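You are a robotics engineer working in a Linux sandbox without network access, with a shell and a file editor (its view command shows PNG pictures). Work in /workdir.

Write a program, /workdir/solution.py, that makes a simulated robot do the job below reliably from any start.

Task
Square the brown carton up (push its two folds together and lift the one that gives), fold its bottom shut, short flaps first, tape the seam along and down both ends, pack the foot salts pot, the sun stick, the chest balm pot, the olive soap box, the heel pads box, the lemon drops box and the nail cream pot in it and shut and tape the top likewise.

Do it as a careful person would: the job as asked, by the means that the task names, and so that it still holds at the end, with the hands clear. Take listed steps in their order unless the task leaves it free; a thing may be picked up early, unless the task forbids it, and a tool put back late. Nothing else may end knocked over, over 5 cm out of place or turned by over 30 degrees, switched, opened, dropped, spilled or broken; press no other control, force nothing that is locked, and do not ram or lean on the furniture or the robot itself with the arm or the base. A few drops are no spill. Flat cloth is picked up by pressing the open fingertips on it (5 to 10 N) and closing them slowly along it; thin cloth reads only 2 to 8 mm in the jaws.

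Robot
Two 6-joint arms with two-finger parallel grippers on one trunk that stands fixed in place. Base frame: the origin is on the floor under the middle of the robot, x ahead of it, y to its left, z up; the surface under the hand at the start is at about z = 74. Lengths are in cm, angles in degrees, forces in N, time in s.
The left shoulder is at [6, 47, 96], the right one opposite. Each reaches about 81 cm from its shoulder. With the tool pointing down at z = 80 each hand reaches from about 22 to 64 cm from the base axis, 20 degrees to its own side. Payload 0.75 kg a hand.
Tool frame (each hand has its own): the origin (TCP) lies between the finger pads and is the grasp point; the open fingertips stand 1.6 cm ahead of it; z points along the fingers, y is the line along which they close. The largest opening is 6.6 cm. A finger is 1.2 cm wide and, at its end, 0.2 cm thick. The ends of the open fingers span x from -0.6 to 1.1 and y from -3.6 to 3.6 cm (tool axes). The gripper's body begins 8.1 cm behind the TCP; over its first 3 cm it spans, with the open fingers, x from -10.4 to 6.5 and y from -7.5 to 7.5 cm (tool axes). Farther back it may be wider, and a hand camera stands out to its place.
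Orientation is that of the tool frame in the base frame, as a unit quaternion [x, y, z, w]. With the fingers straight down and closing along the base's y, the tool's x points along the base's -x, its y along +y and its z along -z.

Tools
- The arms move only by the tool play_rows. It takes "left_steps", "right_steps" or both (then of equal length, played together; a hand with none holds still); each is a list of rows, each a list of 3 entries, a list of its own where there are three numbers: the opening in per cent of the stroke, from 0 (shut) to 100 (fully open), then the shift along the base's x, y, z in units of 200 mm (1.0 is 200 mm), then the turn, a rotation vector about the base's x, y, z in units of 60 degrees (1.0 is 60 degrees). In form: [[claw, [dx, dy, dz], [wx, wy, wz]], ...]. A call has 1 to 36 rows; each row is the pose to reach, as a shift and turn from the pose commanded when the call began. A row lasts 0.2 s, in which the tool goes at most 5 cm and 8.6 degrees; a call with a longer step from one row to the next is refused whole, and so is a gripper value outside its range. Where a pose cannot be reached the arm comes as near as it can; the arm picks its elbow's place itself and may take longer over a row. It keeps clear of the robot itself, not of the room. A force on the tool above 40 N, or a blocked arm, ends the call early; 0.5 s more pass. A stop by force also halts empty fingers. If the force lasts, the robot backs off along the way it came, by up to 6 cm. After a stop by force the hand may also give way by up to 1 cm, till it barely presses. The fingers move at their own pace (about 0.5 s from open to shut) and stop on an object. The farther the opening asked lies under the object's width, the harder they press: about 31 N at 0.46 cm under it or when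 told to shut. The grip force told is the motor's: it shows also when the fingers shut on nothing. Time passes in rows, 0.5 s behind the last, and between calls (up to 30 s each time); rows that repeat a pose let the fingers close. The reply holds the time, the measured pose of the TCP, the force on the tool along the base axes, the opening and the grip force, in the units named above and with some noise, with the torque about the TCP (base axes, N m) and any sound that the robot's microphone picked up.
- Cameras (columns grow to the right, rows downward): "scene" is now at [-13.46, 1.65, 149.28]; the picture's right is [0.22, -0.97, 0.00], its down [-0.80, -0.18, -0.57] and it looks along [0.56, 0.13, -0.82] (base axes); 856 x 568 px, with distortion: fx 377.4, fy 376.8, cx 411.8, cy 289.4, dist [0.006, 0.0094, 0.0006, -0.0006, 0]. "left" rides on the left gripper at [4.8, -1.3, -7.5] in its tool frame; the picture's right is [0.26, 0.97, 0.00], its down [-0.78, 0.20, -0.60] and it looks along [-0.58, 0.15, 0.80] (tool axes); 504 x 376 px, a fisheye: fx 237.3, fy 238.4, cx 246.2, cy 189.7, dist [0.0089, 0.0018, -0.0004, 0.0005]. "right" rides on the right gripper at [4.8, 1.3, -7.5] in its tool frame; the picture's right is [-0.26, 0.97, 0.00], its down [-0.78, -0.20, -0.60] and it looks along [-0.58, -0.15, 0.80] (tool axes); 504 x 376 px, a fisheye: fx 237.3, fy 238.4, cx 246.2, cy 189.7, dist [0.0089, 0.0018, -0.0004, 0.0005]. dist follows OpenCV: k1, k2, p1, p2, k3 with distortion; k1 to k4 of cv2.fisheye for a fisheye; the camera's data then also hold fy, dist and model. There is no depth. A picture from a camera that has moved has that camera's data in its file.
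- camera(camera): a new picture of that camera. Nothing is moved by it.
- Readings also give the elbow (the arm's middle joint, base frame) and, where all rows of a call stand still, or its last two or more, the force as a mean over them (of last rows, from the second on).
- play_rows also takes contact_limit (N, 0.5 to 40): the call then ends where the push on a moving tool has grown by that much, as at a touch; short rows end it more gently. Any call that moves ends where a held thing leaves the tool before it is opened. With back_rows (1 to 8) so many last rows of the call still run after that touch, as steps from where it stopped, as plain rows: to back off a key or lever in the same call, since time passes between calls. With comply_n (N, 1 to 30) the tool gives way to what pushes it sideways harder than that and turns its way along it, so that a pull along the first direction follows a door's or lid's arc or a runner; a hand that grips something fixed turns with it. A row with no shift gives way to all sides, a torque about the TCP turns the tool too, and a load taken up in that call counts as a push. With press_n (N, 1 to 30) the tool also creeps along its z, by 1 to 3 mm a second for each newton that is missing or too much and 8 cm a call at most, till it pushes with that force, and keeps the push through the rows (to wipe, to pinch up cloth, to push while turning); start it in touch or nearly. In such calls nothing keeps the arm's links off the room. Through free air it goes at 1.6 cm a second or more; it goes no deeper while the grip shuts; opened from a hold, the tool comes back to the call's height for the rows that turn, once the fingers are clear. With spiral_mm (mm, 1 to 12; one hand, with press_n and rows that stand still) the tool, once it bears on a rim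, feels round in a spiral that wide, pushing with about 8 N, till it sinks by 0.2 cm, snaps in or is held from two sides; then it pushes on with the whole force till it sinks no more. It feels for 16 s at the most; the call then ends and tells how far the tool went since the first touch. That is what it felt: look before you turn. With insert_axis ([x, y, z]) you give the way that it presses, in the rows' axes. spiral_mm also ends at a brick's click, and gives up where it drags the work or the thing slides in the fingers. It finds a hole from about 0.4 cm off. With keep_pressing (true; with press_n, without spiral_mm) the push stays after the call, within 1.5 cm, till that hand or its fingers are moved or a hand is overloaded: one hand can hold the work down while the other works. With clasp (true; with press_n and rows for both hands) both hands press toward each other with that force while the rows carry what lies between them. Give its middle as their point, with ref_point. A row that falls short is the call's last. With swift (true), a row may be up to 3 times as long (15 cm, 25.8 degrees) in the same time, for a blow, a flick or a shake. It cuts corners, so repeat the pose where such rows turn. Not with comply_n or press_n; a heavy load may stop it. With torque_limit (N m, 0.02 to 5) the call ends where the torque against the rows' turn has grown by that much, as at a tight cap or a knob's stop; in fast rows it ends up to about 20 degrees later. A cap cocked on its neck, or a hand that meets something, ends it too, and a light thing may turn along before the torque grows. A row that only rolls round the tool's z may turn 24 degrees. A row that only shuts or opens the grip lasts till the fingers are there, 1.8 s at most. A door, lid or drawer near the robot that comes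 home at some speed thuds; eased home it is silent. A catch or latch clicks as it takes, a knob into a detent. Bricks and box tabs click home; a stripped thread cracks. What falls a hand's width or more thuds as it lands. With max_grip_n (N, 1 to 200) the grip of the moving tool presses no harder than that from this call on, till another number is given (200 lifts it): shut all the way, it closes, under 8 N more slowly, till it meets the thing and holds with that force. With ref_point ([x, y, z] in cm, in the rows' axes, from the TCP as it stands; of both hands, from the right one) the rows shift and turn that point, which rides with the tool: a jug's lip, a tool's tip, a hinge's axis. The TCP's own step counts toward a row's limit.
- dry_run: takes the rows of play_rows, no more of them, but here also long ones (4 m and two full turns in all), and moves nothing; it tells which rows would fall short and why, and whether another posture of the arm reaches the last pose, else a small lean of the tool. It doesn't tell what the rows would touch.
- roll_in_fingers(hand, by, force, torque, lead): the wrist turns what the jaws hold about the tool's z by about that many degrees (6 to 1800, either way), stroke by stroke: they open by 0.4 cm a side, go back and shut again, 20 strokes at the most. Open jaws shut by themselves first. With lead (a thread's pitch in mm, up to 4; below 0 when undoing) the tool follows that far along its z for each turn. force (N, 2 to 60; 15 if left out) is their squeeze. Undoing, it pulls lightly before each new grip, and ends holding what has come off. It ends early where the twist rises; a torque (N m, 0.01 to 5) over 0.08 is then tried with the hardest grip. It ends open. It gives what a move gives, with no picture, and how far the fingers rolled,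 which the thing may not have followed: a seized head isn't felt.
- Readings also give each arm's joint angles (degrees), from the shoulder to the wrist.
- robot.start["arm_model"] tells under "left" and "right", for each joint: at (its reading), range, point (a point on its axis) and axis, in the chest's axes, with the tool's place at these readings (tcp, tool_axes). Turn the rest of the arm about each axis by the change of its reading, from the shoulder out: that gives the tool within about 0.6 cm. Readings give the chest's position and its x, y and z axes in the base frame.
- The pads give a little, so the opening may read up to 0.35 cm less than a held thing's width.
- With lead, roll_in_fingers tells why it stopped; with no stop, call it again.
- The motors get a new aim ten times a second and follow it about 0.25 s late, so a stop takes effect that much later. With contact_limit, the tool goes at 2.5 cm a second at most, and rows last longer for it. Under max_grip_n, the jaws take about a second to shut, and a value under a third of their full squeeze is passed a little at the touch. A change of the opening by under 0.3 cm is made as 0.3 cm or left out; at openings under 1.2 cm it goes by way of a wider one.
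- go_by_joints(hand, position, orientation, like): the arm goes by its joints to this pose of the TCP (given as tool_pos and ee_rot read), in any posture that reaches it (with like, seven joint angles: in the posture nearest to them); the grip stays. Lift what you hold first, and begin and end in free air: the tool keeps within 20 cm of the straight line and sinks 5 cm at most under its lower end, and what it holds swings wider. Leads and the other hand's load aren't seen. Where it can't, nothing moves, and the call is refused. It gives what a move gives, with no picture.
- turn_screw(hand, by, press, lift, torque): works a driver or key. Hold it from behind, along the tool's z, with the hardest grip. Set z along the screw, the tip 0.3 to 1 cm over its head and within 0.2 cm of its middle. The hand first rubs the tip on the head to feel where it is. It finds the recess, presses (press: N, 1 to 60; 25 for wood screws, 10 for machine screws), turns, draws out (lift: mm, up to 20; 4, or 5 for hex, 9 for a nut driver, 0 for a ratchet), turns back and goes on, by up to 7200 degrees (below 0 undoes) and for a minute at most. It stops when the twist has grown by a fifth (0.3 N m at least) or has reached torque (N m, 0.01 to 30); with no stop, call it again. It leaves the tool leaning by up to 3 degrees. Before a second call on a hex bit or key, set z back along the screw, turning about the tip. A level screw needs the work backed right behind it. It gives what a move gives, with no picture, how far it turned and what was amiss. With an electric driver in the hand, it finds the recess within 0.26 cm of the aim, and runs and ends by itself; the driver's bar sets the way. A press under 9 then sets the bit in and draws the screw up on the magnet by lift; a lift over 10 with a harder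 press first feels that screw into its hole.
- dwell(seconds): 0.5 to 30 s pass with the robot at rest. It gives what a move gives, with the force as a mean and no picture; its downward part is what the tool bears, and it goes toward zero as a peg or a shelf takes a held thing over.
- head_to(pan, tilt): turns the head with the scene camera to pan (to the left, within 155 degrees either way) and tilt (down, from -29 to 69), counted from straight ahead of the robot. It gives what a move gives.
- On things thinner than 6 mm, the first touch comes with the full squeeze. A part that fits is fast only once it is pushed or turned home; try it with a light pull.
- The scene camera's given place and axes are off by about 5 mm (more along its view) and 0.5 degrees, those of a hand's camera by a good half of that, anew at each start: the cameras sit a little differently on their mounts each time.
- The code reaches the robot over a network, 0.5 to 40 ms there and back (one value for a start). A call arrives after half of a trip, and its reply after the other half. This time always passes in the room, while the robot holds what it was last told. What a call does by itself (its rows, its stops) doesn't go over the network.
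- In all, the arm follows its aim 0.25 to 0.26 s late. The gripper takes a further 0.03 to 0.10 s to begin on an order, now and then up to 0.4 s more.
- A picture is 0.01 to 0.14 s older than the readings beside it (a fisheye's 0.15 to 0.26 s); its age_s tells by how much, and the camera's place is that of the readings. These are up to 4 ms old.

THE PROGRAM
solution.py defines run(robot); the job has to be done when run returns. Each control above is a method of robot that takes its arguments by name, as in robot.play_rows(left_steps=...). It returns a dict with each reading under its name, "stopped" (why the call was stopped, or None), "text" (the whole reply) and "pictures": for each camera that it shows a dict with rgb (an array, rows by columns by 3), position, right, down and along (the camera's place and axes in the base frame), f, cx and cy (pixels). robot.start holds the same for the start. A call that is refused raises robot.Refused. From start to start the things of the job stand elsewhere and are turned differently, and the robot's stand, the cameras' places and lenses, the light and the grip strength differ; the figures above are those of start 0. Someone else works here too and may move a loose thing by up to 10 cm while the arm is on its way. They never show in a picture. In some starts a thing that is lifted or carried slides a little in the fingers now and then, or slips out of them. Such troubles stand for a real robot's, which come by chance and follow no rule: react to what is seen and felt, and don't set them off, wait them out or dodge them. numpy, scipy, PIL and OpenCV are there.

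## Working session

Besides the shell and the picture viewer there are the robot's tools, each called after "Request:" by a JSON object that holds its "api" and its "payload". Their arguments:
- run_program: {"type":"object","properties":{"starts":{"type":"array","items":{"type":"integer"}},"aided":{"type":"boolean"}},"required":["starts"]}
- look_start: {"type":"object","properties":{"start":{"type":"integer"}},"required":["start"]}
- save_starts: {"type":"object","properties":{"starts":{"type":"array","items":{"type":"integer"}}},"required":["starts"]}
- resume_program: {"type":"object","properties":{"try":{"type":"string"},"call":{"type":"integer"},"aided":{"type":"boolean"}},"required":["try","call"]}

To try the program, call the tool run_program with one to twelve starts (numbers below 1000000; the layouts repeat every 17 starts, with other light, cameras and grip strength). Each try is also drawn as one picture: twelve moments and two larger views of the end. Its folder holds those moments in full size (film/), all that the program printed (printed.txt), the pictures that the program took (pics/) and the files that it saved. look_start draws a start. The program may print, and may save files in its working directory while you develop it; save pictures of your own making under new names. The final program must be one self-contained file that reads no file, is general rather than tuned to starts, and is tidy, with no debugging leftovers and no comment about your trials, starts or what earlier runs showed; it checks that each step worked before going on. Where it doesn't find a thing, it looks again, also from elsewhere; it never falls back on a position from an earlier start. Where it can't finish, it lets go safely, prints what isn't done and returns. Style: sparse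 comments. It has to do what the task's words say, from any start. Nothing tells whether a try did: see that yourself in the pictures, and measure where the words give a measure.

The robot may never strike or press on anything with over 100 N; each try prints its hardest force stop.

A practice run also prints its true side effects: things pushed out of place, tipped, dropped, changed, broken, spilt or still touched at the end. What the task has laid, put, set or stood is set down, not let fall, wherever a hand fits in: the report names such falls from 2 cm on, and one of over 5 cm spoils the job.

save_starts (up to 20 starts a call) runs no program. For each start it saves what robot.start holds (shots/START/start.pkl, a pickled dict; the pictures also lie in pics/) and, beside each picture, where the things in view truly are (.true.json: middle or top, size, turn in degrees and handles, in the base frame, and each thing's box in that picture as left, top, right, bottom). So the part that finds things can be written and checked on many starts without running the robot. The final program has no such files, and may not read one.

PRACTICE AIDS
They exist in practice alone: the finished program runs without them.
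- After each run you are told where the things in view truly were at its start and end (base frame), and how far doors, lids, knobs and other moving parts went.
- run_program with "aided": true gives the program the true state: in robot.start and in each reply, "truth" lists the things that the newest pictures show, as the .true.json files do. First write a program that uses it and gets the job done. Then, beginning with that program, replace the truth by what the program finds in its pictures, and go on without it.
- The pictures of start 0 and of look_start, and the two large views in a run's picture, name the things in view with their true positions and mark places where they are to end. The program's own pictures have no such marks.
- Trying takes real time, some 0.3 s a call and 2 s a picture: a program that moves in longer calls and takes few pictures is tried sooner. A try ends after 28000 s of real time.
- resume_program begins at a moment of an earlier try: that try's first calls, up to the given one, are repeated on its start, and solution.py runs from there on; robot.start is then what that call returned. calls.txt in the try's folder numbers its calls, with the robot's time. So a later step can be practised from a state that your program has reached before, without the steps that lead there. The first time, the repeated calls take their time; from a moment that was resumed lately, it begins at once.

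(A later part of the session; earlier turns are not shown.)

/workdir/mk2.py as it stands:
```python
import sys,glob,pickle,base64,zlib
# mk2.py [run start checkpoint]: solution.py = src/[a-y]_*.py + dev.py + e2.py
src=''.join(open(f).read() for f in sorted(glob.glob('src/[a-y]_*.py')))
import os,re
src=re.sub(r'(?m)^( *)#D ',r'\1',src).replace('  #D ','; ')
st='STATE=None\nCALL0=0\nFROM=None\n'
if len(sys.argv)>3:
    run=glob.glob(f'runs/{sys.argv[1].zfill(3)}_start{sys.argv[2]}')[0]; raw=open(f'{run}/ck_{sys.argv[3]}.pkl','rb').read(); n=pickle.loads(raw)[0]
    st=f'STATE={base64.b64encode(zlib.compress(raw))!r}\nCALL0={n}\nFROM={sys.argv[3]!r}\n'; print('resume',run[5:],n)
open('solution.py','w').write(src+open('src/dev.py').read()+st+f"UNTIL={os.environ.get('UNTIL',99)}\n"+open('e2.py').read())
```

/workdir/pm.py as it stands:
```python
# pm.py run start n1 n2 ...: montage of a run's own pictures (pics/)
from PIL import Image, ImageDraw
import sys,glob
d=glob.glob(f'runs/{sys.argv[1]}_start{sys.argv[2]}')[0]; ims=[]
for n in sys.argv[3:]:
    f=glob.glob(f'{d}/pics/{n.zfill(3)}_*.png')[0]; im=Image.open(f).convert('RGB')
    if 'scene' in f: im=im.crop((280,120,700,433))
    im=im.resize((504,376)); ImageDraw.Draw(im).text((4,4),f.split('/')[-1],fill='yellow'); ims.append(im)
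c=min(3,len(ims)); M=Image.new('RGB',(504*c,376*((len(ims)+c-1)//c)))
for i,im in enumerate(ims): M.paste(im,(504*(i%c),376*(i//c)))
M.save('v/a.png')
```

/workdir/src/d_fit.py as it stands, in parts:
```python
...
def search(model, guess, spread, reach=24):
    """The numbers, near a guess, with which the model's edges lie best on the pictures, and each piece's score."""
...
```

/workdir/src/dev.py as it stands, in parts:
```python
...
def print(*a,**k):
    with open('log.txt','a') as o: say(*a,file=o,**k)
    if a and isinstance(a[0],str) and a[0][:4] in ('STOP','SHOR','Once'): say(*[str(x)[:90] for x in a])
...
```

View /workdir/v/a.png

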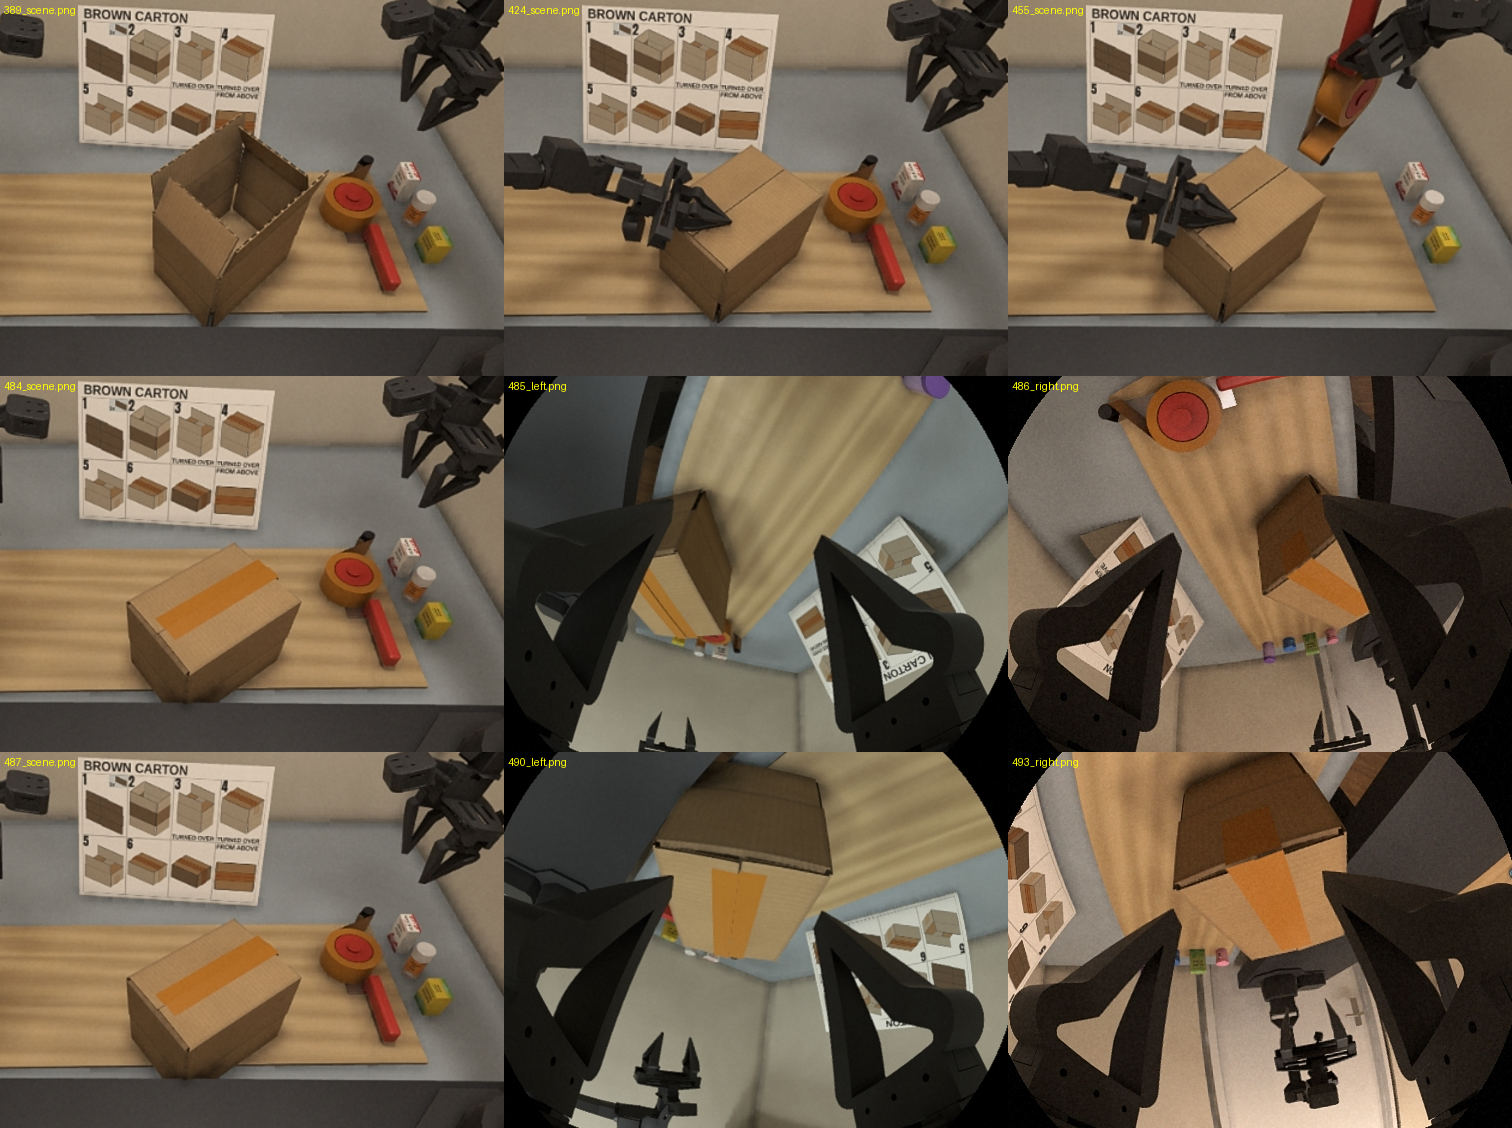

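```bash
cd /workdir && rm -rf old/src_114 && cp -r src old/src_114 && UNTIL=5 python mk2.py && cat lg.sh
```

```text
#!/bin/bash
# lg.sh run start [from-pattern] [n]
f=runs/$(printf %03d $1)_start$2/log.txt
sed -n "/${3:-.}/,\$p" $f | grep -v '^ \|Traceback' | sed 's/np.float64(\([-0-9]*.[0-9]\)[0-9]*)/\1/g; s/ C\[/ [/; s/\.0\b//g; s/, /,/g' | cut -c1-${5:-150} | head -${4:-60}
```

Request:
{"api": "run_program", "payload": {"starts": [25], "aided": true}}

```text
start 25: the program ran to its end; ended at 789 s after 540 calls; force stops 0; side effects: none; picture: runs/115_start25/film.png
truly, at the start (base frame, cm): foot salts pot middle [64.7, 23.3, 77.7], turned 23.0 degrees; brown carton inside top [36.6, 6.1, 82.7], turned -89.0 degrees; sun stick middle [55.3, -23.6, 78.8], turned -44.0 degrees; chest balm pot middle [57.1, 0.1, 77.0], turned -83.0 degrees; olive soap box middle [39.2, 20.6, 78.6], turned -152.0 degrees; heel pads box middle [66.7, -36.7, 77.5], turned 65.0 degrees; lemon drops box middle [29.4, -25.5, 77.9], turned 26.0 degrees; nail cream pot middle [37.3, 30.8, 77.4], turned 126.0 degrees; brown carton back bottom flap middle [32.5, -9.0, 76.0], turned to 0.0 degrees (shut 90.0, open 0.0); brown carton back wall middle [41.3, -8.8, 76.0], turned to 178.0 degrees (shut 90.0, open 0.0); packing board middle [41.2, -1.3, 74.4], turned -89.0 degrees; brown carton back top flap middle [50.2, -8.7, 76.0], turned to 0.0 degrees (shut 90.0, open 0.0); brown carton front bottom flap middle [32.2, 6.0, 75.1], turned to 0.0 degrees (shut 90.0, open 0.0); brown carton left bottom flap middle [32.5, 9.5, 75.7], turned to 0.0 degrees (shut 90.0, open 0.0); brown carton left wall middle [41.0, 9.7, 75.7], turned to 2.0 degrees (shut 90.0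, open 0.0); brown carton front top flap middle [50.0, 6.3, 75.1], turned to 0.0 degrees (shut 90.0, open 0.0)
truly, at the end (base frame, cm): brown carton middle [29.4, -18.0, 87.5], turned -51.0 degrees; foot salts pot middle [51.8, 40.8, 78.6], turned 75.0 degrees; brown carton inside top [35.4, -13.2, 92.0], turned -51.0 degrees; sun stick middle [45.6, -52.8, 77.9], turned -135.0 degrees; chest balm pot middle [43.5, 40.7, 77.0], turned -69.0 degrees; olive soap box middle [35.5, 40.7, 78.6], turned 1.0 degrees; heel pads box middle [53.3, -52.7, 77.5], turned -1.0 degrees; lemon drops box middle [37.0, -52.9, 77.0], turned 0.0 degrees; nail cream pot middle [27.4, 40.3, 77.4], turned -114.0 degrees; brown carton left bottom flap middle [30.7, -7.4, 92.2], turned to 89.9 degrees (shut 90.0, open 0.0); brown carton right bottom flap middle [39.9, -18.9, 92.2], turned to 89.9 degrees (shut 90.0, open 0.0); brown carton left wall middle [28.3, -4.4, 87.5], turned to 90.2 degrees (shut 90.0, open 0.0); brown carton right wall middle [42.4, -21.9, 87.5], turned to 90.2 degrees (shut 90.0, open 0.0); brown carton back bottom flap middle [38.3, -10.7, 92.6], turned to 90.2 degrees (shut 90.0, open 0.0); brown carton front bottom flap middle [32.4, -15.6, 92.6], turned to 90.2 degrees (shut 90.0, open 0.0); brown carton back wall middle [41.3, -8.3, 87.5], turned to 89.8 degrees (shut 90.0, open 0.0)
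truly, parts that move: brown carton back bottom flap turns from 90 (shut) to 0 (open) degrees: 0 at the start, -8.6 to 90.3 on the way, 90.2 at the end; brown carton back wall turns from 90 (shut) to 0 (open) degrees: 178 at the start, 45 to 178 on the way, 89.8 at the end; brown carton back top flap turns from 90 (shut) to 0 (open) degrees: 0 at the start, 0 to 0 on the way, 0 at the end; brown carton front bottom flap turns from 90 (shut) to 0 (open) degrees: 0 at the start, -2.3 to 90.3 on the way, 90.2 at the end; brown carton left bottom flap turns from 90 (shut) to 0 (open) degrees: 0 at the start, 0 to 112 on the way, 89.9 at the end; brown carton left wall turns from 90 (shut) to 0 (open) degrees: 2 at the start, 2 to 97.3 on the way, 90.2 at the end; brown carton front top flap turns from 90 (shut) to 0 (open) degrees: 0 at the start, -2.1 to 2.7 on the way, 1.3 at the end; brown carton left top flap turns from 90 (shut) to 0 (open) degrees: 0 at the start, 0 to 0 on the way, -0 at the end
stage 5 call 540 cpu 37
```

```bash
cd /workdir && ./lg.sh 115 25 'its bottom' 70 200
```

```text
== folding and taping its bottom
392 pinch l(-0.1,0.1,-0.8)o6.6 r(-0.1,0.2,-0.4)o0.3 a=84 bb=-0 fb=0 lb=18 rb=-0 [28.7,-16.1,87.6] y-42 t90
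394 begun l(-0.1,0.1,-0.8)o6.6 r(-0,0.1,-0)o0.3 a=84 bb=-0 fb=0 lb=23 rb=-0 [29.3,-16.6,87.6] y-42 t90
396 twist l(-0.1,0.1,-0.8)o6.6 r(-0,0.2,0.2)o0.3 a=85 bb=-0 fb=-2 lb=50 rb=-0 [29.4,-16.7,87.6] y-42 t90
405 seen (35.8,-11.8,48.4,5.6,-0.5,24.7,-2.6,-0.9) 137 | a=84 bb=-0 fb=-2 lb=23 rb=-0 [29.6,-17,87.5] y-41 t90
413 pinch l(-0.1,0.2,-0.7)o6.6 r(0.1,-0.3,-0)o0.3 a=87 bb=-0 fb=-2 lb=23 rb=16 [30.5,-18.5,87.6] y-39 t90
415 begun l(-0.1,0.2,-0.7)o6.6 r(0.2,-0.2,0.4)o0.3 a=87 bb=-0 fb=-2 lb=23 rb=21 [30,-18,87.6] y-38 t90
417 twist l(-0.2,0.2,-0.6)o6.6 r(0,-0.1,0.3)o0.3 a=87 bb=-0 fb=-2 lb=23 rb=54 [29.9,-17.9,87.6] y-38 t90
426 seen (35.3,-12.1,51.4,2.9,-0.4,24.7,0.9,26.1) 120 | a=87 bb=-0 fb=-2 lb=23 rb=25 [29.6,-17.8,87.5] y-38 t90
432 pinch l(-0.2,0.2,-0.6)o6.6 r(-0.1,0.2,-0.2)o0.2 a=87 bb=-0 fb=0 lb=23 rb=25 [29.6,-17.7,87.5] y-39 t90
434 carried l(-0.2,0.2,-0.6)o6.6 r(-0.1,-0.1,-0.1)o0.2 a=85 bb=-0 fb=-2 lb=23 rb=25 [28.3,-18,88.7] y-46 t94
442 seen (35.2,-12.9,43.5,5,0.5,25.4,1.3,26.4) 122 | a=85 bb=-0 fb=0 lb=23 rb=25 [28.5,-17.7,87.5] y-46 t90
451 arc l(1,0.2,0.3)o6.6 r(-0.5,0.8,0.3)o6.6 a=87 fb=-1 ft=-2 lb=112 rb=112 [29,-18.1,87.5] y-45 t90
453 roll l(0.6,0.2,-0.3)o4 r(-1.3,1.2,-0.1)o4 a=88 bb=-1 fb=53 lb=100 rb=98 [29.4,-17.7,87.5] y-50 t90
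455 left out l(0.3,-0,-0.1)o6.6 r(-0.8,0.7,-0.1)o4.2 a=90 bb=-1 fb=52 ft=-2 lb=87 rb=100 [29.8,-17.8,87.8] y-51 t90
461 seen (36.6,-13.2,38.3,-0.3,-1.9,81.4,56.5,94.9) 67 | a=90 bb=-1 fb=52 ft=-2 lb=87 rb=100 [29.9,-17.8,87.8] y-52 t90
467 creased l(-0.6,-0,-0.9)o0 r(-0.8,0.6,-0.1)o4.1 a=90 bb=89 fb=52 lb=90 rb=100 [29.9,-18,87.7] y-51 t90
469 swept l(0.2,-0.1,-0.1)o0 r(-0.7,0.5,-0.1)o4.1 a=90 bb=44 fb=52 lb=87 rb=100 [29.9,-18,87.7] y-51 t90
refit (36.6,-13.2,38.7,-0.2,46.2,88,62.3,95) a=90 bb=44 fb=52 lb=87 rb=100 [30,-18,87.7] y-52 t90
473 across l(0.3,-0.3,1.8)o0 r(-0.7,0.6,-0.2)o3.9 a=90 bb=56 fb=54 lb=88 rb=99 [30,-18,87.5] y-52 t90
475 right out l(0.3,-0.3,1.6)o0 r(-0.1,-0.1,-0.1)o6.5 a=90 bb=57 fb=56 lb=88 rb=88 [29.9,-18.2,87.5] y-51 t90
478 lowered l(0.4,0.2,-0.3)o0 r(-0.1,-0.1,0)o6.5 a=90 bb=88 fb=88 lb=90 rb=90 [29.5,-18.3,87.6] y-51 t90
480 down l(0.3,0.3,-0.5)o0 r(-0.1,-0.1,0)o6.5 a=90 bb=90 fb=90 lb=90 rb=90 [29.5,-18.2,87.6] y-51 t90
484 seen (36.3,-13.5,38.8,-0.3,90,90,90,90) 78 | a=90 bb=90 fb=90 lb=90 rb=90 [29.5,-18.2,87.6] y-51 t90
gapes -1.0217704724893912
gun [ 44.1  -40.18   0.16] [ 43.84 -40.21  -0.36]
496 ready read(-0.1,-17.8,0.5) true(-0.3,-17.9,-0.4) lean7 side-1 droop40 box(-0.6,0.7) bb=90 fb=90 lb=90
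hold [-0.69  0.   -0.24] [ 0.    0.24 -0.02]
steepest 68
500 (-14.5,-4.2,15) read(0.3,-14.5,-3.9) true(0.2,-14.7,-4.3) lean15 side0 droop40 box(-0.6,0.7) bb=90 fb=90 lb=90
503 (-11.8,-3,15,9) read(-0.1,-10,-3.5) true(-0.1,-12.8,-3.7) lean19 side-1 droop39 box(-0.7,0.7) bb=90 fb=90 lb=90
505 (-12.5,1,15,3) read(0.2,-11.3,0.8) true(0.6,-12.7,0.2) lean16 side0 droop40 box(-0.8,0.8) bb=90 fb=90 lb=90 rip
507 (-3,1.8,30,3,8) read(-0.1,-2,1.6) true(-0.1,-4.2,1.8) lean35 side0 droop40 box(-0.5,0.7) bb=90 fb=90 lb=90 rip rip
510 (12.6,1.5,48,3,8) read(-0.8,15.6,-0.8) true(-0.6,15.6,-1.6) lean39 side0 droop41 box(-0.6,0.7) bb=90 fb=90 lb=90 rip rip rip rip
512 (14.6,-1.6,68) read(0.2,14.7,-0.6) true(0.4,14.3,-1.4) lean65 side1 droop41 box(-0.6,0.7) bb=90 fb=90 lb=90
514 (12.2,-3.3,68,-9,3) read(0.3,12.4,-2.8) true(0.4,12.5,-4.4) lean63 side1 droop40 box(-0.6,0.7) bb=90 fb=90 lb=90 rip
516 (14,-2.8,38) read(-0.2,14,-2.5) true(-0.3,15.6,-3.9) lean30 side0 droop39 box(-0.6,0.7) bb=90 fb=90 lb=90 snap
518 (17,7,25) read(-0,17.2,7.1) true(0,17.8,6.3) lean22 side0 droop40 box(-0.6,0.7) bb=90 fb=90 lb=90
520 (-18,1,8) read(0.2,-18,1) true(0.8,-17.5,0.4) lean6 side2 droop42 box(-0.6,0.7) bb=90 fb=90 lb=90
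533 seen (36,-13.2,38.7,-0.1,90,90,90,90) 106 | a=90 bb=90 fb=90 lb=90 rb=90 [29.4,-18,87.5] y-51 t90
[True] [1 1 1 1 1 1 1 1 1 1 1 1 1]
```

```bash
cd /workdir && cat src/c_arm.py
```

```text
# ---------------------------------------------------------------- arms

LOW = vec(-175, -104, 14, -175, -105, -175)
HIGH = vec(175, 70, 178, 175, 126, 175)
FRICTION = vec(.13, .66, .38, .15, .18, .2)
STIFFNESS = np.radians(vec(80, 220, 220, 55, 125, 9))
STROKE = 6.59
SPEED, SPIN = 3.5, 7.5
STRAIGHT_WRIST = 9
PICTURE_AGE = .3


def forward(side, q):
    """Tool position, tool axes and the six joints' axes and places."""
    k = -SIDE[side]
    R0 = rz(k * q[0])
    R1 = R0 @ ry(q[1])
    R2 = R1 @ ry(q[2])
    R3 = R2 @ rz(k * q[3])
    R5 = R3 @ ry(q[4]) @ rz(k * q[5])
    shoulder = vec(6, -47 * k, 96)
    elbow = shoulder + R1 @ (5.955, 0, 30)
    wrist = elbow + 30 * R2[:, 2]
    axes = np.array([k * Z, R0[:, 1], R0[:, 1], k * R2[:, 2], R3[:, 1], k * R5[:, 2]])
    return wrist + 20 * R5[:, 2], R5, axes, np.array([shoulder, shoulder, elbow, wrist, wrist, wrist])


def inverse(side, p, R):
    """The joint angles that reach a pose, with the wrist bent either way."""
    w = p - 20 * R[:, 2] - vec(6, 47 * SIDE[side], 96)
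    upper, fore = 30.585, 30.0
    c = (w @ w - upper ** 2 - fore ** 2) / (2 * upper * fore)
    if c > 1:
        return []
    bend = math.degrees(math.acos(max(-1, c)))
    q0 = atan(w[1], w[0])
    q1 = atan(math.hypot(w[0], w[1]), w[2]) - atan(fore * sin(bend), upper + fore * cos(bend)) - 11.22
    q2 = bend + 11.22
    M = (rz(q0) @ ry(q1 + q2)).T @ R
    q3, q4, q5 = atan(M[1, 2], M[0, 2]), atan(math.hypot(M[0, 2], M[1, 2]), M[2, 2]), atan(M[2, 1], -M[2, 0])
    k = -SIDE[side]
    return [vec(k * q0, q1, q2, k * q3 + flip, sign * q4, k * q5 + flip) for sign, flip in ((1, 0), (-1, 180))]


def room(q):
    return min((q - LOW).min(), (HIGH - q).min())


def between(a, b, t):
    push = None
    if a.push is not None or b.push is not None:
        f0, f1 = (np.zeros(3) if e.push is None else e.push[0] for e in (a, b))
        push = f0 + (f1 - f0) * t, (b.push or a.push)[1]
    return Pose(a.p + (b.p - a.p) * t, turn(turn_of(b.R @ a.R.T) * t) @ a.R, b.grip, push)


def pushing(pose):
    return 0 if pose.push is None else np.linalg.norm(pose.push[0])


def steps_between(a, b, speed=SPEED, spin=SPIN):
    return max(1, math.ceil(max(np.linalg.norm(b.p - a.p) / speed, np.linalg.norm(turn_of(b.R @ a.R.T)) / spin) - 1e-6))


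def filled(way):
    return [between(a, b, t) for a, b in zip(way, way[1:]) for t in np.linspace(0, 1, steps_between(a, b) + 1)[1:]]


class Arm:
    """One arm. Poses are true ones; commands lead them by the sag, friction and push that the soft joints need."""

    def __init__(self, side, reading):
        self.side, self.sign = side, SIDE[side]
        self.offset, self.mount, self.bias = np.zeros((3, 6))
        self.empty()
        self.read(reading)
        self.grip = self.opening
        self.restart()

    def empty(self):
        self.load, self.span, self.holds = None, 0, np.zeros((0, 4))

    def read(self, reading):
        self.joints = np.delete(vec(*reading[self.side + '_joint angles']), 2)
        self.opening = reading[self.side + '_opening']

    def restart(self):
        self.sent = Pose(*forward(self.side, self.joints - self.sag(self.joints))[:2])
        self.q, self.aim, self.slip, self.adrift = self.joints, self.pose, np.zeros(6), True

    def pose_at(self, q):
        return Pose(*forward(self.side, q + self.offset)[:2])

    @property
    def pose(self):
        return self.pose_at(self.joints)

    @property
    def tip(self):
        return self.pose.p + TIP * self.pose.R[:, 2]

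    def postures(self, pose, least=0):
        return [q for q in (wrap(q - self.offset) for q in inverse(self.side, pose.p, pose.R)) if room(q) > least]

    def posture(self, pose, near, least=0):
        return min(self.postures(pose, least), key=lambda q: np.abs(q - near).max(), default=None)

    def follow(self, q, way):
        """The postures along poses that come after q, and how far they stay from the joints' ends and from a flip."""
        postures, least = [q], room(q)
        for pose in filled([self.pose_at(q), *way]):
            following = self.posture(pose, q, -180)
            if following is None or following[4] * q[4] < 0:
                return postures, -99
            least, q = min(least, room(following), 45 - np.abs(following - q).max()), following
            postures.append(q)
        return postures, least

    def balls(self, q, grip=None):
        p, R, _, places = forward(self.side, q + self.offset)
        forearm = np.column_stack([places[2] + np.outer(np.arange(7) / 7, places[3] - places[2]), [5.3] + [3.8] * 6])
        pose = Pose(p, R)
        return np.vstack([hand_balls(pose, max(self.span, self.grip if grip is None else grip)), forearm, carried(self.holds, pose)])

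    def eye(self, view, joints, errors=None):
        """Where the hand's camera truly was for a view."""
        offset, mount = (self.offset, self.mount) if errors is None else (errors[:6], errors[6:])
        (p0, R0), (p, R) = forward(self.side, joints)[:2], forward(self.side, joints + offset)[:2]
        return p + R @ (R0.T @ (view.p - p0) + mount[:3]), R @ turn(mount[3:]) @ R0.T @ view.R

    def give(self, q, force, point):
        """How far the joints yield to a force on a point of the tool."""
        p, R, axes, places = forward(self.side, q + self.offset)
        return np.cross(axes, p + R @ point - places) @ force / 100 / STIFFNESS

    def sag(self, q):
        sag = self.bias + vec(0, .026 * (q[1] - 8), .25, 0, 0, 0)
        return sag if self.load is None else sag + self.give(q, -self.load[0] * Z, self.load[1])

    def command(self, pose):
        q = self.posture(pose, self.q, -3)
        self.slip = np.clip(self.slip + (q - self.q) / .25, -1, 1)
        self.q, self.aim = q, pose
        if pose.grip is not None:
            self.grip = pose.grip
        lead = FRICTION * self.slip - self.sag(q)
        if pose.push is not None:
            lead += self.give(q, *pose.push)
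        return Pose(*forward(self.side, q + lead)[:2], self.grip)

    def learn(self):
        """In free air: takes the error that is left into the bias, and returns it in cm."""
        error = self.joints - self.q
        if np.abs(error).max() < 6:
            self.bias = self.bias + error
            self.slip = np.where(np.abs(error) > .15, -np.sign(error), self.slip)
        return np.linalg.norm(self.pose.p - self.aim.p)


class Body:
    def __init__(self, robot):
        self.robot = robot
        self.arms = {side: Arm(side, robot.start) for side in SIDE}
        self.left, self.right = self.arms['left'], self.arms['right']
        self.head = np.zeros(6)
        self.furniture = furniture(0)
        self.things, self.wood = {}, {}
        self.sounds = []

    def other(self, arm):
        return self.right if arm is self.left else self.left

    def obstacles(self, *but):
        return self.furniture + [block for name, block in self.things.items() if name not in but]

    def take(self, reply):
        for arm in self.arms.values():
            arm.read(reply)
            if reply['stopped']:
                arm.restart()
        self.sounds += str(reply.get('heard') or '').replace(',', ' ').split()
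        return not reply['stopped']

    def go(self, speed=SPEED, spin=SPIN, hold=0, options=None, **ways):
        """Moves straight through poses, given for left, right or both. Ways of equal length keep step."""
        ways = {s: [self.arms[s].aim] + ([w] if isinstance(w, Pose) else list(w)) for s, w in ways.items()}
        counts = {s: [max(steps_between(a, b, speed, spin), math.ceil((pushing(b) - pushing(a)) / 3))
                      for a, b in zip(w, w[1:])] for s, w in ways.items()}
        if len({len(w) for w in ways.values()}) == 1:
            counts = dict.fromkeys(ways, np.max(list(counts.values()), 0))
        poses = {s: [between(a, b, (i + 1) / n) if i + 1 < n else b for a, b, n in zip(w, w[1:], counts[s]) for i in range(n)]
                 for s, w in ways.items()}
        for s, way in poses.items():
            for pose in way:
                if not self.arms[s].postures(pose, -3):
                    raise Failed(f'the {s} arm does not reach {pose.p.round()}')
        last = {s: self.arms[s].sent for s in ways}
        rows = []
        for i in range(max(map(len, poses.values())) + hold):
            now = {s: self.arms[s].command(w[min(i, len(w) - 1)]) for s, w in poses.items()}
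            n = max(steps_between(last[s], now[s], 4.9, 8.4) for s in now)
            rows += [{s: between(last[s], now[s], (j + 1) / n) for s in now} for j in range(n)]
            last = now
        return all(self.play(rows[i:i + 36], options or {}) for i in range(0, len(rows), 36))

    def move(self, arm, way, **how):
        return self.go(**{arm.side: way}, **how)

    def grip(self, arm, opening, options=None):
        """Moves the fingers only, and waits till they are there."""
        arm.grip, arm.aim = opening, arm.aim._replace(grip=opening)
        self.play([{arm.side: arm.sent._replace(grip=opening)}] * 2, options or {})

    def play(self, rows, options):
        steps = {}
        for side in rows[0]:
            sent = self.arms[side].sent
            steps[side + '_steps'] = [[float(np.clip(100 * r[side].grip / STROKE, 0, 100)),
                                       ((r[side].p - sent.p) / 20).tolist(),
                                       (turn_of(r[side].R @ sent.R.T) / 60).tolist()] for r in rows]
        try:
            reply = self.robot.play_rows(**steps, **options)
        except self.robot.Refused as refusal:
            for side in rows[0]:
                self.arms[side].restart()
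            raise Failed(f'a move was refused ({refusal})') from refusal
        if not self.take(reply):
            return False
        short = [int(row) for key in reply if 'out of reach' in key for row in re.findall(r'\d+', str(reply[key]))[:1]]
        for side, row in rows[min(short, default=len(rows)) - 1].items():
            if short:
                self.arms[side].restart()
            self.arms[side].sent = row
        return not short

    def settle(self, *arms, within=.2):
        for _ in range(2):
            off = [arm for arm in arms if arm.learn() > within]
            if not off:
                break
            self.go(**{arm.side: arm.aim for arm in off})

    def hop(self, arm, q):
        """A short move by the joints: it crosses the straight wrist, and makes the commanded pose known again."""
        p, R = forward(arm.side, q)[:2]
        try:
            done = self.take(self.robot.go_by_joints(hand=arm.side, position=p.tolist(), like=np.insert(q, 2, 0).tolist(),
                                                     orientation=Rotation.from_matrix(R).as_quat().tolist()))
        except self.robot.Refused:
            return False
        if done:
            arm.sent, arm.q, arm.aim, arm.bias, arm.adrift = Pose(p, R), q, arm.pose_at(q), np.zeros(6), False
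        return done

    def fit_postures(self, arm, pose, ahead):
        """The postures at a pose that suit the poses ahead, the best first."""
        walls, options = self.furniture[-4:], []
        for q in arm.postures(pose):
            postures, least = arm.follow(q, ahead)
            if least > 0 and min(gap(arm.balls(posture), walls) for posture in postures[::2]) > .5:
                options.append((np.abs(q - arm.q).max() / 40 + 2 * (q[4] * arm.q[4] < 0) - min(least, 15), q))
        return [q for _, q in sorted(options, key=lambda option: option[0])]

    def stops_to(self, arm, goal, grip, wary):
        blocks, other = self.obstacles(), self.other(arm).balls(self.other(arm).q)

        def clearance(q):
            balls = arm.balls(q, grip)
            return min(gap(balls, blocks), gap_between(balls, other) - 1)

        ends = [(q, clearance(q) - .3) for q in (arm.q, goal)]

        def free(q):
            most, pace = (10, 3) if wary and abs(q[4]) < STRAIGHT_WRIST else (3, 15 if wary else 40)
            need = min(most, *(least + np.abs(q - end).max() / pace for end, least in ends))
            return room(q) > min(2, room(arm.q), room(goal)) - .1 and clearance(q) > need

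        def rising(q):
            raised = [arm.posture(shifted(arm.pose_at(q), up * Z), q) for up in (8, 16)]
            return [via for via in raised if via is not None] + [vec(q0, -20, 80, *q[3:]) for q0 in (q[0], 15)]

        return route(free, arm.q, goal, rising(arm.q) + rising(goal)[::-1])

    def travel(self, arm, pose, ahead=()):
        """Goes to a pose round everything that is known."""
        grip = arm.grip if pose.grip is None else pose.grip
        for wary, goal in itertools.product((True, False), self.fit_postures(arm, pose, ahead)):
            if np.abs(goal - arm.q).max() < .5 and grip == arm.grip:
                return
            stops = self.stops_to(arm, goal, grip, wary)
            if stops:
                break
        else:
            raise Failed(f'the {arm.side} arm finds no way to {pose.p.round()}')
        way = [a + (b - a) * t for a, b in zip([arm.q] + stops, stops)
               for t in np.linspace(0, 1, math.ceil(np.abs(b - a).max() / 1.5) + 1)[1:]] or [goal]
        if np.abs(goal - arm.q).max() > 30:
            arm.bias = np.zeros(6)
        if not self.along(arm, way, grip):
            raise Failed(f'the {arm.side} arm was stopped on its way')
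        if arm.adrift:
            self.hop(arm, goal)
        self.move(arm, pose)

    def along(self, arm, way, grip):
        poses, last = [], arm.q
        for q, following in zip(way, way[1:] + [None]):
            if following is not None and abs(q[4]) < STRAIGHT_WRIST:
                continue
            pose = arm.pose_at(q)._replace(grip=grip)
            if q[4] * last[4] < 0 or np.abs(q - last).max() > 14:
                if (poses and not self.move(arm, poses)) or not self.hop(arm, q):
                    return False
                poses, last = [], q
            elif following is None or abs(following[4]) < STRAIGHT_WRIST or np.abs(following - last).max() > 12 or \
                    steps_between(arm.pose_at(last), arm.pose_at(following), 4.4, 8) > 1:
                poses, last = poses + [pose], q
        return not poses or self.move(arm, poses, speed=4.5, spin=8.1)

    def look(self, arm=None):
        camera = arm.side if arm else 'scene'
        time.sleep(PICTURE_AGE)
        view = View(self.robot.camera(camera=camera)['pictures'][camera], self.wood.get(camera))
        view.p, view.R = arm.eye(view, arm.joints) if arm else view.nudged(self.head)
        return view
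```

```bash
cd /workdir && cat > sl.py <<'EOF'
import re,sys,glob
for f in sorted(sum((glob.glob(f'runs/{r}_start*/log.txt') for r in sys.argv[1:]),[])):
    end='b'; out=''
    for l in open(f):
        if 'its top' in l: end='t'
        m=re.search(r'read\((.*?)\) true\((.*?)\).*box\((.*?),(.*?)\)',l)
        if not m: continue
        bx=float(m[3]),float(m[4]); rd=[float(x) for x in m[1].split(',')]; tr=[float(x) for x in m[2].split(',')]
        if ' ready ' in l: b0=bx; out+=f'\n{f[5:].split("/")[0].replace("_start",".")} {end} y0={bx[1]:.1f}:'; continue
        tag=l.split('(')[1].split(',')[0]
        if tag in('-11.8','-12.5','-3','12.6','14.6'): out+=f' {bx[1]-b0[1]:+.1f}'
        if tag=='-11.8': out+=f'[{rd[1]:.1f}]'
        if tag=='12.6': out+=f'[{rd[1]:.1f},{rd[2]:.1f}]'
        if tag=='14.6': out+=f'[{rd[1]:.1f},{rd[2]:.1f}]'
        if tag=='12.2': out+=f' [{rd[1]:.1f},{rd[2]:.1f}|{tr[2]:.1f}]'
    print(out[1:])
EOF
python sl.py 107 109 112 113 115 | grep .
```

```text
107.10 b y0=0.5: +0.1[-10.3] +0.1 -0.1 -0.1[15.4,-0.6] -0.1[14.7,-0.6] [12.2,-2.3|-3.4]
107.10 t y0=0.4: +0.0[-10.3] +0.0 +0.0 +0.0[15.3,-1.2] +0.0[14.3,-1.0] [11.8,-2.4|-4.3]
107.12 b y0=0.3: +0.1[-10.2] +0.1 +0.1 +0.1[15.6,-1.0] +0.1[14.8,-1.4] [11.9,-2.4|-4.4]
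107.12 t y0=0.4: +0.0[-10.1] +0.0 +0.0 +0.0[15.5,-1.0] +0.0[14.6,-0.7] [11.9,-2.5|-4.6]
107.12 t y0=0.4: +0.0[-10.0] +0.0 +0.0 +0.0[15.4,-1.0] +0.0[14.5,-0.8] [12.0,-2.7|-4.7]
107.13 b y0=0.1: +0.0[-10.5] +0.1 +0.1 +0.1[15.3,-1.2] +0.1[14.8,-1.3] [12.1,-2.4|-3.9]
107.13 t y0=0.1: +0.1[-10.2] +0.1 +0.1 +0.1[15.9,-0.5] +0.1[15.1,-0.3] [12.5,-2.5|-4.0]
107.14 b y0=0.3: +0.2[-9.8] +0.1 +0.0 +0.1[15.6,-1.1] +0.1[14.6,-1.1] [12.0,-2.6|-4.3]
107.14 t y0=0.2: +0.0[-10.2] +0.0 +0.0 +0.0[15.8,-0.7] +0.0[14.9,-0.6] [11.3,-2.1|-4.0] [11.3,-3.2|-5.0]
107.15 b y0=0.0: +0.1[-10.2] +0.1 -0.1 -0.1[15.7,-0.8] -0.1[14.8,-0.6] [12.3,-2.4|-3.7]
107.15 t y0=-0.1: +0.0[-10.4] +0.0 +0.0 +0.1[15.7,-0.6] +0.0[14.8,-0.4] [12.2,-2.3|-3.5]
107.7 b y0=0.3: +0.1[-10.4] +0.1 +0.0 +0.1[15.1,-0.9] +0.1[14.7,-1.1] [11.8,-2.5|-4.5]
107.7 t y0=0.5: +0.0[-10.3] +0.0 +0.0 +0.0[15.6,-1.2] +0.0[14.7,-1.1] [12.1,-2.3|-3.8]
109.0 b y0=0.5: +0.1[-10.0] +0.2 -0.1 +0.0[15.4,-1.1] +0.0[14.6,-1.0] [11.9,-2.6|-4.5]
109.0 t y0=0.6: +0.0[-10.0] +0.0 +0.0 +0.0[15.7,-1.1] +0.0[14.5,-1.0] [12.2,-2.4|-4.1]
109.13 b y0=0.2: +0.0[-10.5] +0.0 +0.0 +0.0[15.7,-0.9] +0.0[14.9,-0.8] [12.2,-2.3|-3.7]
109.13 t y0=0.1: +0.0[-10.2] +0.0 +0.0 +0.0[15.7,-0.7] +0.0[15.0,-0.5] [12.3,-2.6|-4.0]
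109.16 b y0=0.5: +0.0[-10.1] +0.0 -0.1 +0.0[15.8,-1.1] +0.0[14.8,-0.8] [12.2,-2.7|-3.9]
109.16 t y0=0.3: +0.0[-10.3] +0.0 +0.0 +0.1[15.5,-1.4] +0.1[14.2,-1.4] [12.2,-2.3|-4.1]
109.7 b y0=0.4: +0.1[-10.5] +0.1 +0.1 +0.1[15.4,-1.0] +0.1[14.8,-1.2] [12.0,-2.4|-4.0]
109.7 t y0=0.5: +0.0[-10.2] +0.0 +0.1 +0.1[15.9,-0.6] +0.1[15.1,-0.3] [12.4,-2.6|-4.0]
109.8 b y0=0.6: +0.1[-10.3] +0.2 +0.0 +0.0[14.9,-0.6] +0.0[14.2,-0.7] [12.3,-2.4|-3.8]
109.8 t y0=0.6: +0.0[-10.4] +0.0 +0.0 +0.0[15.2,-1.0] +0.0[14.4,-1.0] [12.3,-2.4|-3.6]
112.16 b y0=0.3: +0.0[-10.3] +0.1 -0.1 +0.0[15.4,-0.8] +0.0[14.6,-0.8] [12.2,-2.5|-3.7]
113.11 b y0=-0.3: +0.1[-9.8] +0.1 +0.1 +0.1[15.4,-0.7] +0.2[14.5,-0.8] [12.0,-2.3|-4.4]
113.11 t y0=-0.5: +0.0[-10.0] +0.0 +0.0 +0.0[15.7,-0.9] +0.0[14.6,-0.9] [11.8,-2.4|-4.7]
113.18 b y0=0.6: +0.0[-10.2] +0.0 +0.0 +0.0[15.6,-0.7] +0.0[14.8,-0.6] [12.1,-2.4|-3.8]
113.18 t y0=0.5: +0.1[-10.1] +0.1 +0.1 +0.1[15.6,-0.8] +0.1[14.7,-0.5] [11.9,-2.6|-4.5]
113.19 b y0=0.4: +0.0[-9.6] +0.0 +0.0 +0.1[14.2,0.7] +0.1[15.2,-1.1] [13.4,-2.3|-5.2]
113.19 t y0=0.2: +0.0[-10.1] +0.0 +0.1 +0.1[14.3,1.2] +0.1[14.9,-0.5] [13.3,-2.5|-5.4]
113.19 t y0=1.4: +0.0[-9.3] +0.0 +0.0 +1.9[13.5,-0.7] +1.9[13.1,0.5] [6.7,-1.5|2.3] [6.8,-2.4|2.2]
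113.19 t y0=0.2: +4.5[-7.5] +4.5 +9.8
113.20 b y0=-0.1: +0.0[-10.5] +0.0 +0.1 +0.0[15.5,-0.4] +0.0[14.8,-0.5] [12.5,-2.3|-3.2]
113.20 t y0=-0.1: +0.0[-10.6] +0.0 +0.1 +0.0[15.8,-1.2] +0.0[14.9,-1.2] [12.4,-2.4|-3.6]
113.21 b y0=-0.1: +0.0[-10.1] +0.0 +0.0 +0.1[15.4,-1.0] +0.1[14.6,-1.1] [12.3,-2.2|-3.5]
113.21 t y0=-0.3: +0.0[-10.6] +0.0 +0.0 +0.1[15.5,-1.5] +0.1[14.5,-1.4] [12.2,-2.8|-4.0]
113.9 b y0=0.8: -0.1[-10.0] +0.0 -0.2 -0.2[15.4,-1.0] -0.2[14.5,-0.8] [11.7,-2.7|-5.2]
113.9 t y0=0.6: +0.0[-10.2] +0.0 +0.0 +0.0[15.8,-0.7] +0.0[15.0,-0.6] [12.1,-2.5|-4.8]
115.25 b y0=0.7: +0.0[-10.0] +0.1 +0.0 +0.0[15.6,-0.8] +0.0[14.7,-0.6] [12.4,-2.8|-4.4]
```

```bash
cd /workdir && python pm.py 114 25 441 446 447 516 568 623 && ls runs/114_start25/pics/455* && cat runs/114_start25/pics/455_scene.json | head -c 600; cat L.py
```

```text
runs/114_start25/pics/455_scene.json
runs/114_start25/pics/455_scene.png
{"position": [-12.76, 0.0, 149.95], "right": [0.001, -1.0, 0.0], "down": [-0.7654, -0.0008, -0.6435], "along": [0.6435, 0.0007, -0.7654], "f": 383.3, "cx": 411.8, "cy": 289.4, "fy": 382.8, "dist": [0.006, 0.0094, 0.0006, -0.0006, 0], "model": "radial", "age_s": 0.043}import glob
import re
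exec(re.sub(r'(?m)^( *)#D ',r'\1',''.join(open(f).read() for f in sorted(glob.glob('/workdir/src/[a-y]_*.py')))).replace('  #D ','; '))
CALL0=0
exec(open('/workdir/src/dev.py').read())
print=say
from PIL import Image
from mont import mont
def shots(run):
    run=glob.glob(f'/workdir/runs/{str(run).zfill(3)}*')[0]; out=[]
    with open(run+'/shots.pkl','rb') as f:
        while True:
            try: n,tag,cam,c,tr,r=pickle.load(f)
            except EOFError: return out
            c['rgb']=cv2.imdecode(c['rgb'],1); out.append((n,tag,cam,c,tr,r))
import tools
def view(S,target=(36,-9,92),f=700,w=504,h=376,cols=3):
    mont([tools.upright(s[3],list(target),f=f,w=w,h=h) if s[2]=='scene' else Image.fromarray(s[3]['rgb']).resize((w,h)) for s in S],'/workdir/v/a.png',cols,labels=[f'{s[0]} {s[1]}' for s in S])
HAND=np.array([(0,3.6,1.6),(0,-3.6,1.6)]+[(x,y,z) for x in (-2.5,2.5) for y in (-7.5,7.5) for z in (-8.1,-11)]+[(6.5,y,z) for y in (-2,2) for z in (-7.5,-11)]+[(-10.4,y,z) for y in (-3,3) for z in (-9,-15)]+[(x,y,-20) for x in (-4,4) for y in (-4,4)])
def clear(P):
    W=P.p+HAND@P.R.T; plat=np.maximum(W[:,0]-18.5,W[:,2]-83.3).min()
    return min(plat,(W[2:,2]-74.9).min())
def track(side,way,q=None,first=None):
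    Q=[]
    for P in way:
        S=postures(side,P.p,P.R)
        if not S: return None
        q=(S[first or 0] if q is None else min(S,key=lambda s:np.abs(s-q).max())); Q.append(q)
    return np.array(Q)
def marg(side,way):
    best=-99
    for f in (0,1):
        Q=track(side,way,first=f)
        if Q is not None: best=max(best,min(min(room(q) for q in Q),60-np.abs(np.diff(Q,axis=0)).max() if len(Q)>1 else 99))
    return best
def yawn(y): return vec(-sin(y),cos(y),0)

def shots(run,start=None):
    run=sorted(glob.glob(f'/workdir/runs/{str(run).zfill(3)}_start{"*" if start is None else start}'))[0]; out=[]
    with open(run+'/shots.pkl','rb') as f:
        while True:
            try: n,tag,cam,c,tr,r=pickle.load(f)
            except EOFError: return out
            c['rgb']=cv2.imdecode(c['rgb'],1); out.append((n,tag,cam,c,tr,r))
def ortho(v,x0,x1,y0,y1,z,ppc=10,F=None):
    xs=x1-np.arange(int((x1-x0)*ppc))/ppc; ys=y1-np.arange(int((y1-y0)*ppc))/ppc
    A,B=np.meshgrid(xs,ys,indexing='ij'); P=np.stack([A,B,np.full(A.shape,z)],-1)
    if F is not None: P=F[0]+P@F[1].T
    uv=v.project(P).astype(np.float32)
    return cv2.remap(v.rgb,uv[...,0],uv[...,1],cv2.INTER_CUBIC)
def draw(d,s=None,scale=1):
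    im=cv2.resize(d.view.rgb,None,fx=scale,fy=scale,interpolation=cv2.INTER_CUBIC)
    for i,m in enumerate(d.pixels[:,1]):
        if not d.shown[i] or np.abs(m).max()>3000: continue
        m=(m+.5)*scale-.5; cv2.circle(im,tuple(int(x*4) for x in m),5,(0,255,0) if s is None or s[i]>.25 else (255,0,255),-1,cv2.LINE_AA,2)
    return Image.fromarray(im)
def ck(run,start,name='ready'):
    return unflatten(pickle.load(open(f'/workdir/runs/{run:03d}_start{start}/ck_{name}.pkl','rb'))[1],{})
def trueview(j,s):
    v=View(s[3]); cam=s[2]
    v.p,v.R=v.nudged(j.body.head) if cam=='scene' else j.body.arms[cam].eye(v,np.delete(vec(*s[5][cam+'_joint angles']),2)); return v
import json
def truth(st):
    T={}
    for f in sorted(glob.glob(f'/workdir/shots/{st%17}/pics/*.true.json')):
        for t in json.load(open(f))['things']: T[t['name']]=t
    return T
def calibrated(st):
    from fake import Fake
    j=Job(Fake()); b=j.body; j.board,j.flat,b.head,A=pickle.load(open(f'/workdir/runs/063_start{st}/cal.pkl','rb'))
    for h,(o,m) in A.items(): b.arms[h].offset,b.arms[h].mount=o,m
    return j
def crop(v,c,half=24,ppc=12):
    a=unit(c-v.p); r=unit(np.cross(a,Z)); d=np.cross(a,r); n=int(2*half*ppc); t=(np.arange(n)-n/2)/ppc
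    P=c+t[None,:,None]*r+t[:,None,None]*d; uv=v.project(P).astype(np.float32)
    im=cv2.remap(v.rgb,uv[...,0],uv[...,1],cv2.INTER_CUBIC)
    def to(px):
        R=v.rays(px.reshape(-1,2)); W=v.p+R*(((c-v.p)@a)/(R@a))[:,None]-c
        return np.column_stack([W@r,W@d])*ppc+n/2
    return im,to
def sheet(run,start,tags=None,ck_=None,c=None,cols=4,half=22,ppc=8,cam=None,out='v/a.png'):
    S=[s for s in shots(run,start) if (tags is None or s[0] in tags or s[1] in tags) and (cam is None or s[2]==cam)]
    n=int(2*half*ppc)
    ims=[Image.fromarray(crop(View(s[3]),vec(*(c or (37,-6,86))),half,ppc)[0]) if s[2]=='scene' else Image.fromarray(s[3]['rgb']).resize((n,n*3//4)) for s in S]
    mont(ims,out,cols,labels=[f'{s[0]} {s[1]}' for s in S])
def over(c,v,half=20,ppc=12,centre=None):
    im,to=crop(v,c.centre if centre is None else centre,half,ppc); d=c.sketch(v); sc=responses(d,2)[1][:,2:7].max(1)
    for p,sh,s in zip(d.pixels,d.shown,sc):
        if sh:
            m=to(p[1])[0]; cv2.circle(im,(int(m[0]*4),int(m[1]*4)),7,(0,255,0) if s>.25 else (255,0,255),-1,cv2.LINE_AA,2)
    return Image.fromarray(im)
def why(j,arm,way,but=('carton',)):
    out=[]; blocks=j.body.obstacles(*but)
    for q in arm.postures(way[1],-30):
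        (B,a),(A,b)=arm.follow(q,way[:1]),arm.follow(q,way[2:]); Q=np.array(B[::-1]+A)
        g=[gap(padded(arm.balls(p,way[1].grip)),blocks) for p in Q]
        out.append(f'room{min(a,b):.0f} gap{min(g):.1f}@{np.argmin(g)}/{len(Q)} lo{fm(Q.min(0),0)} hi{fm(Q.max(0),0)}')
    return ' || '.join(out)
def forces(run,st):
    F=[]
    with open(f'/workdir/runs/{run:03d}_start{st}/forces.pkl','rb') as f:
        while True:
            try: F.append(pickle.load(f))
            except EOFError: return F
```

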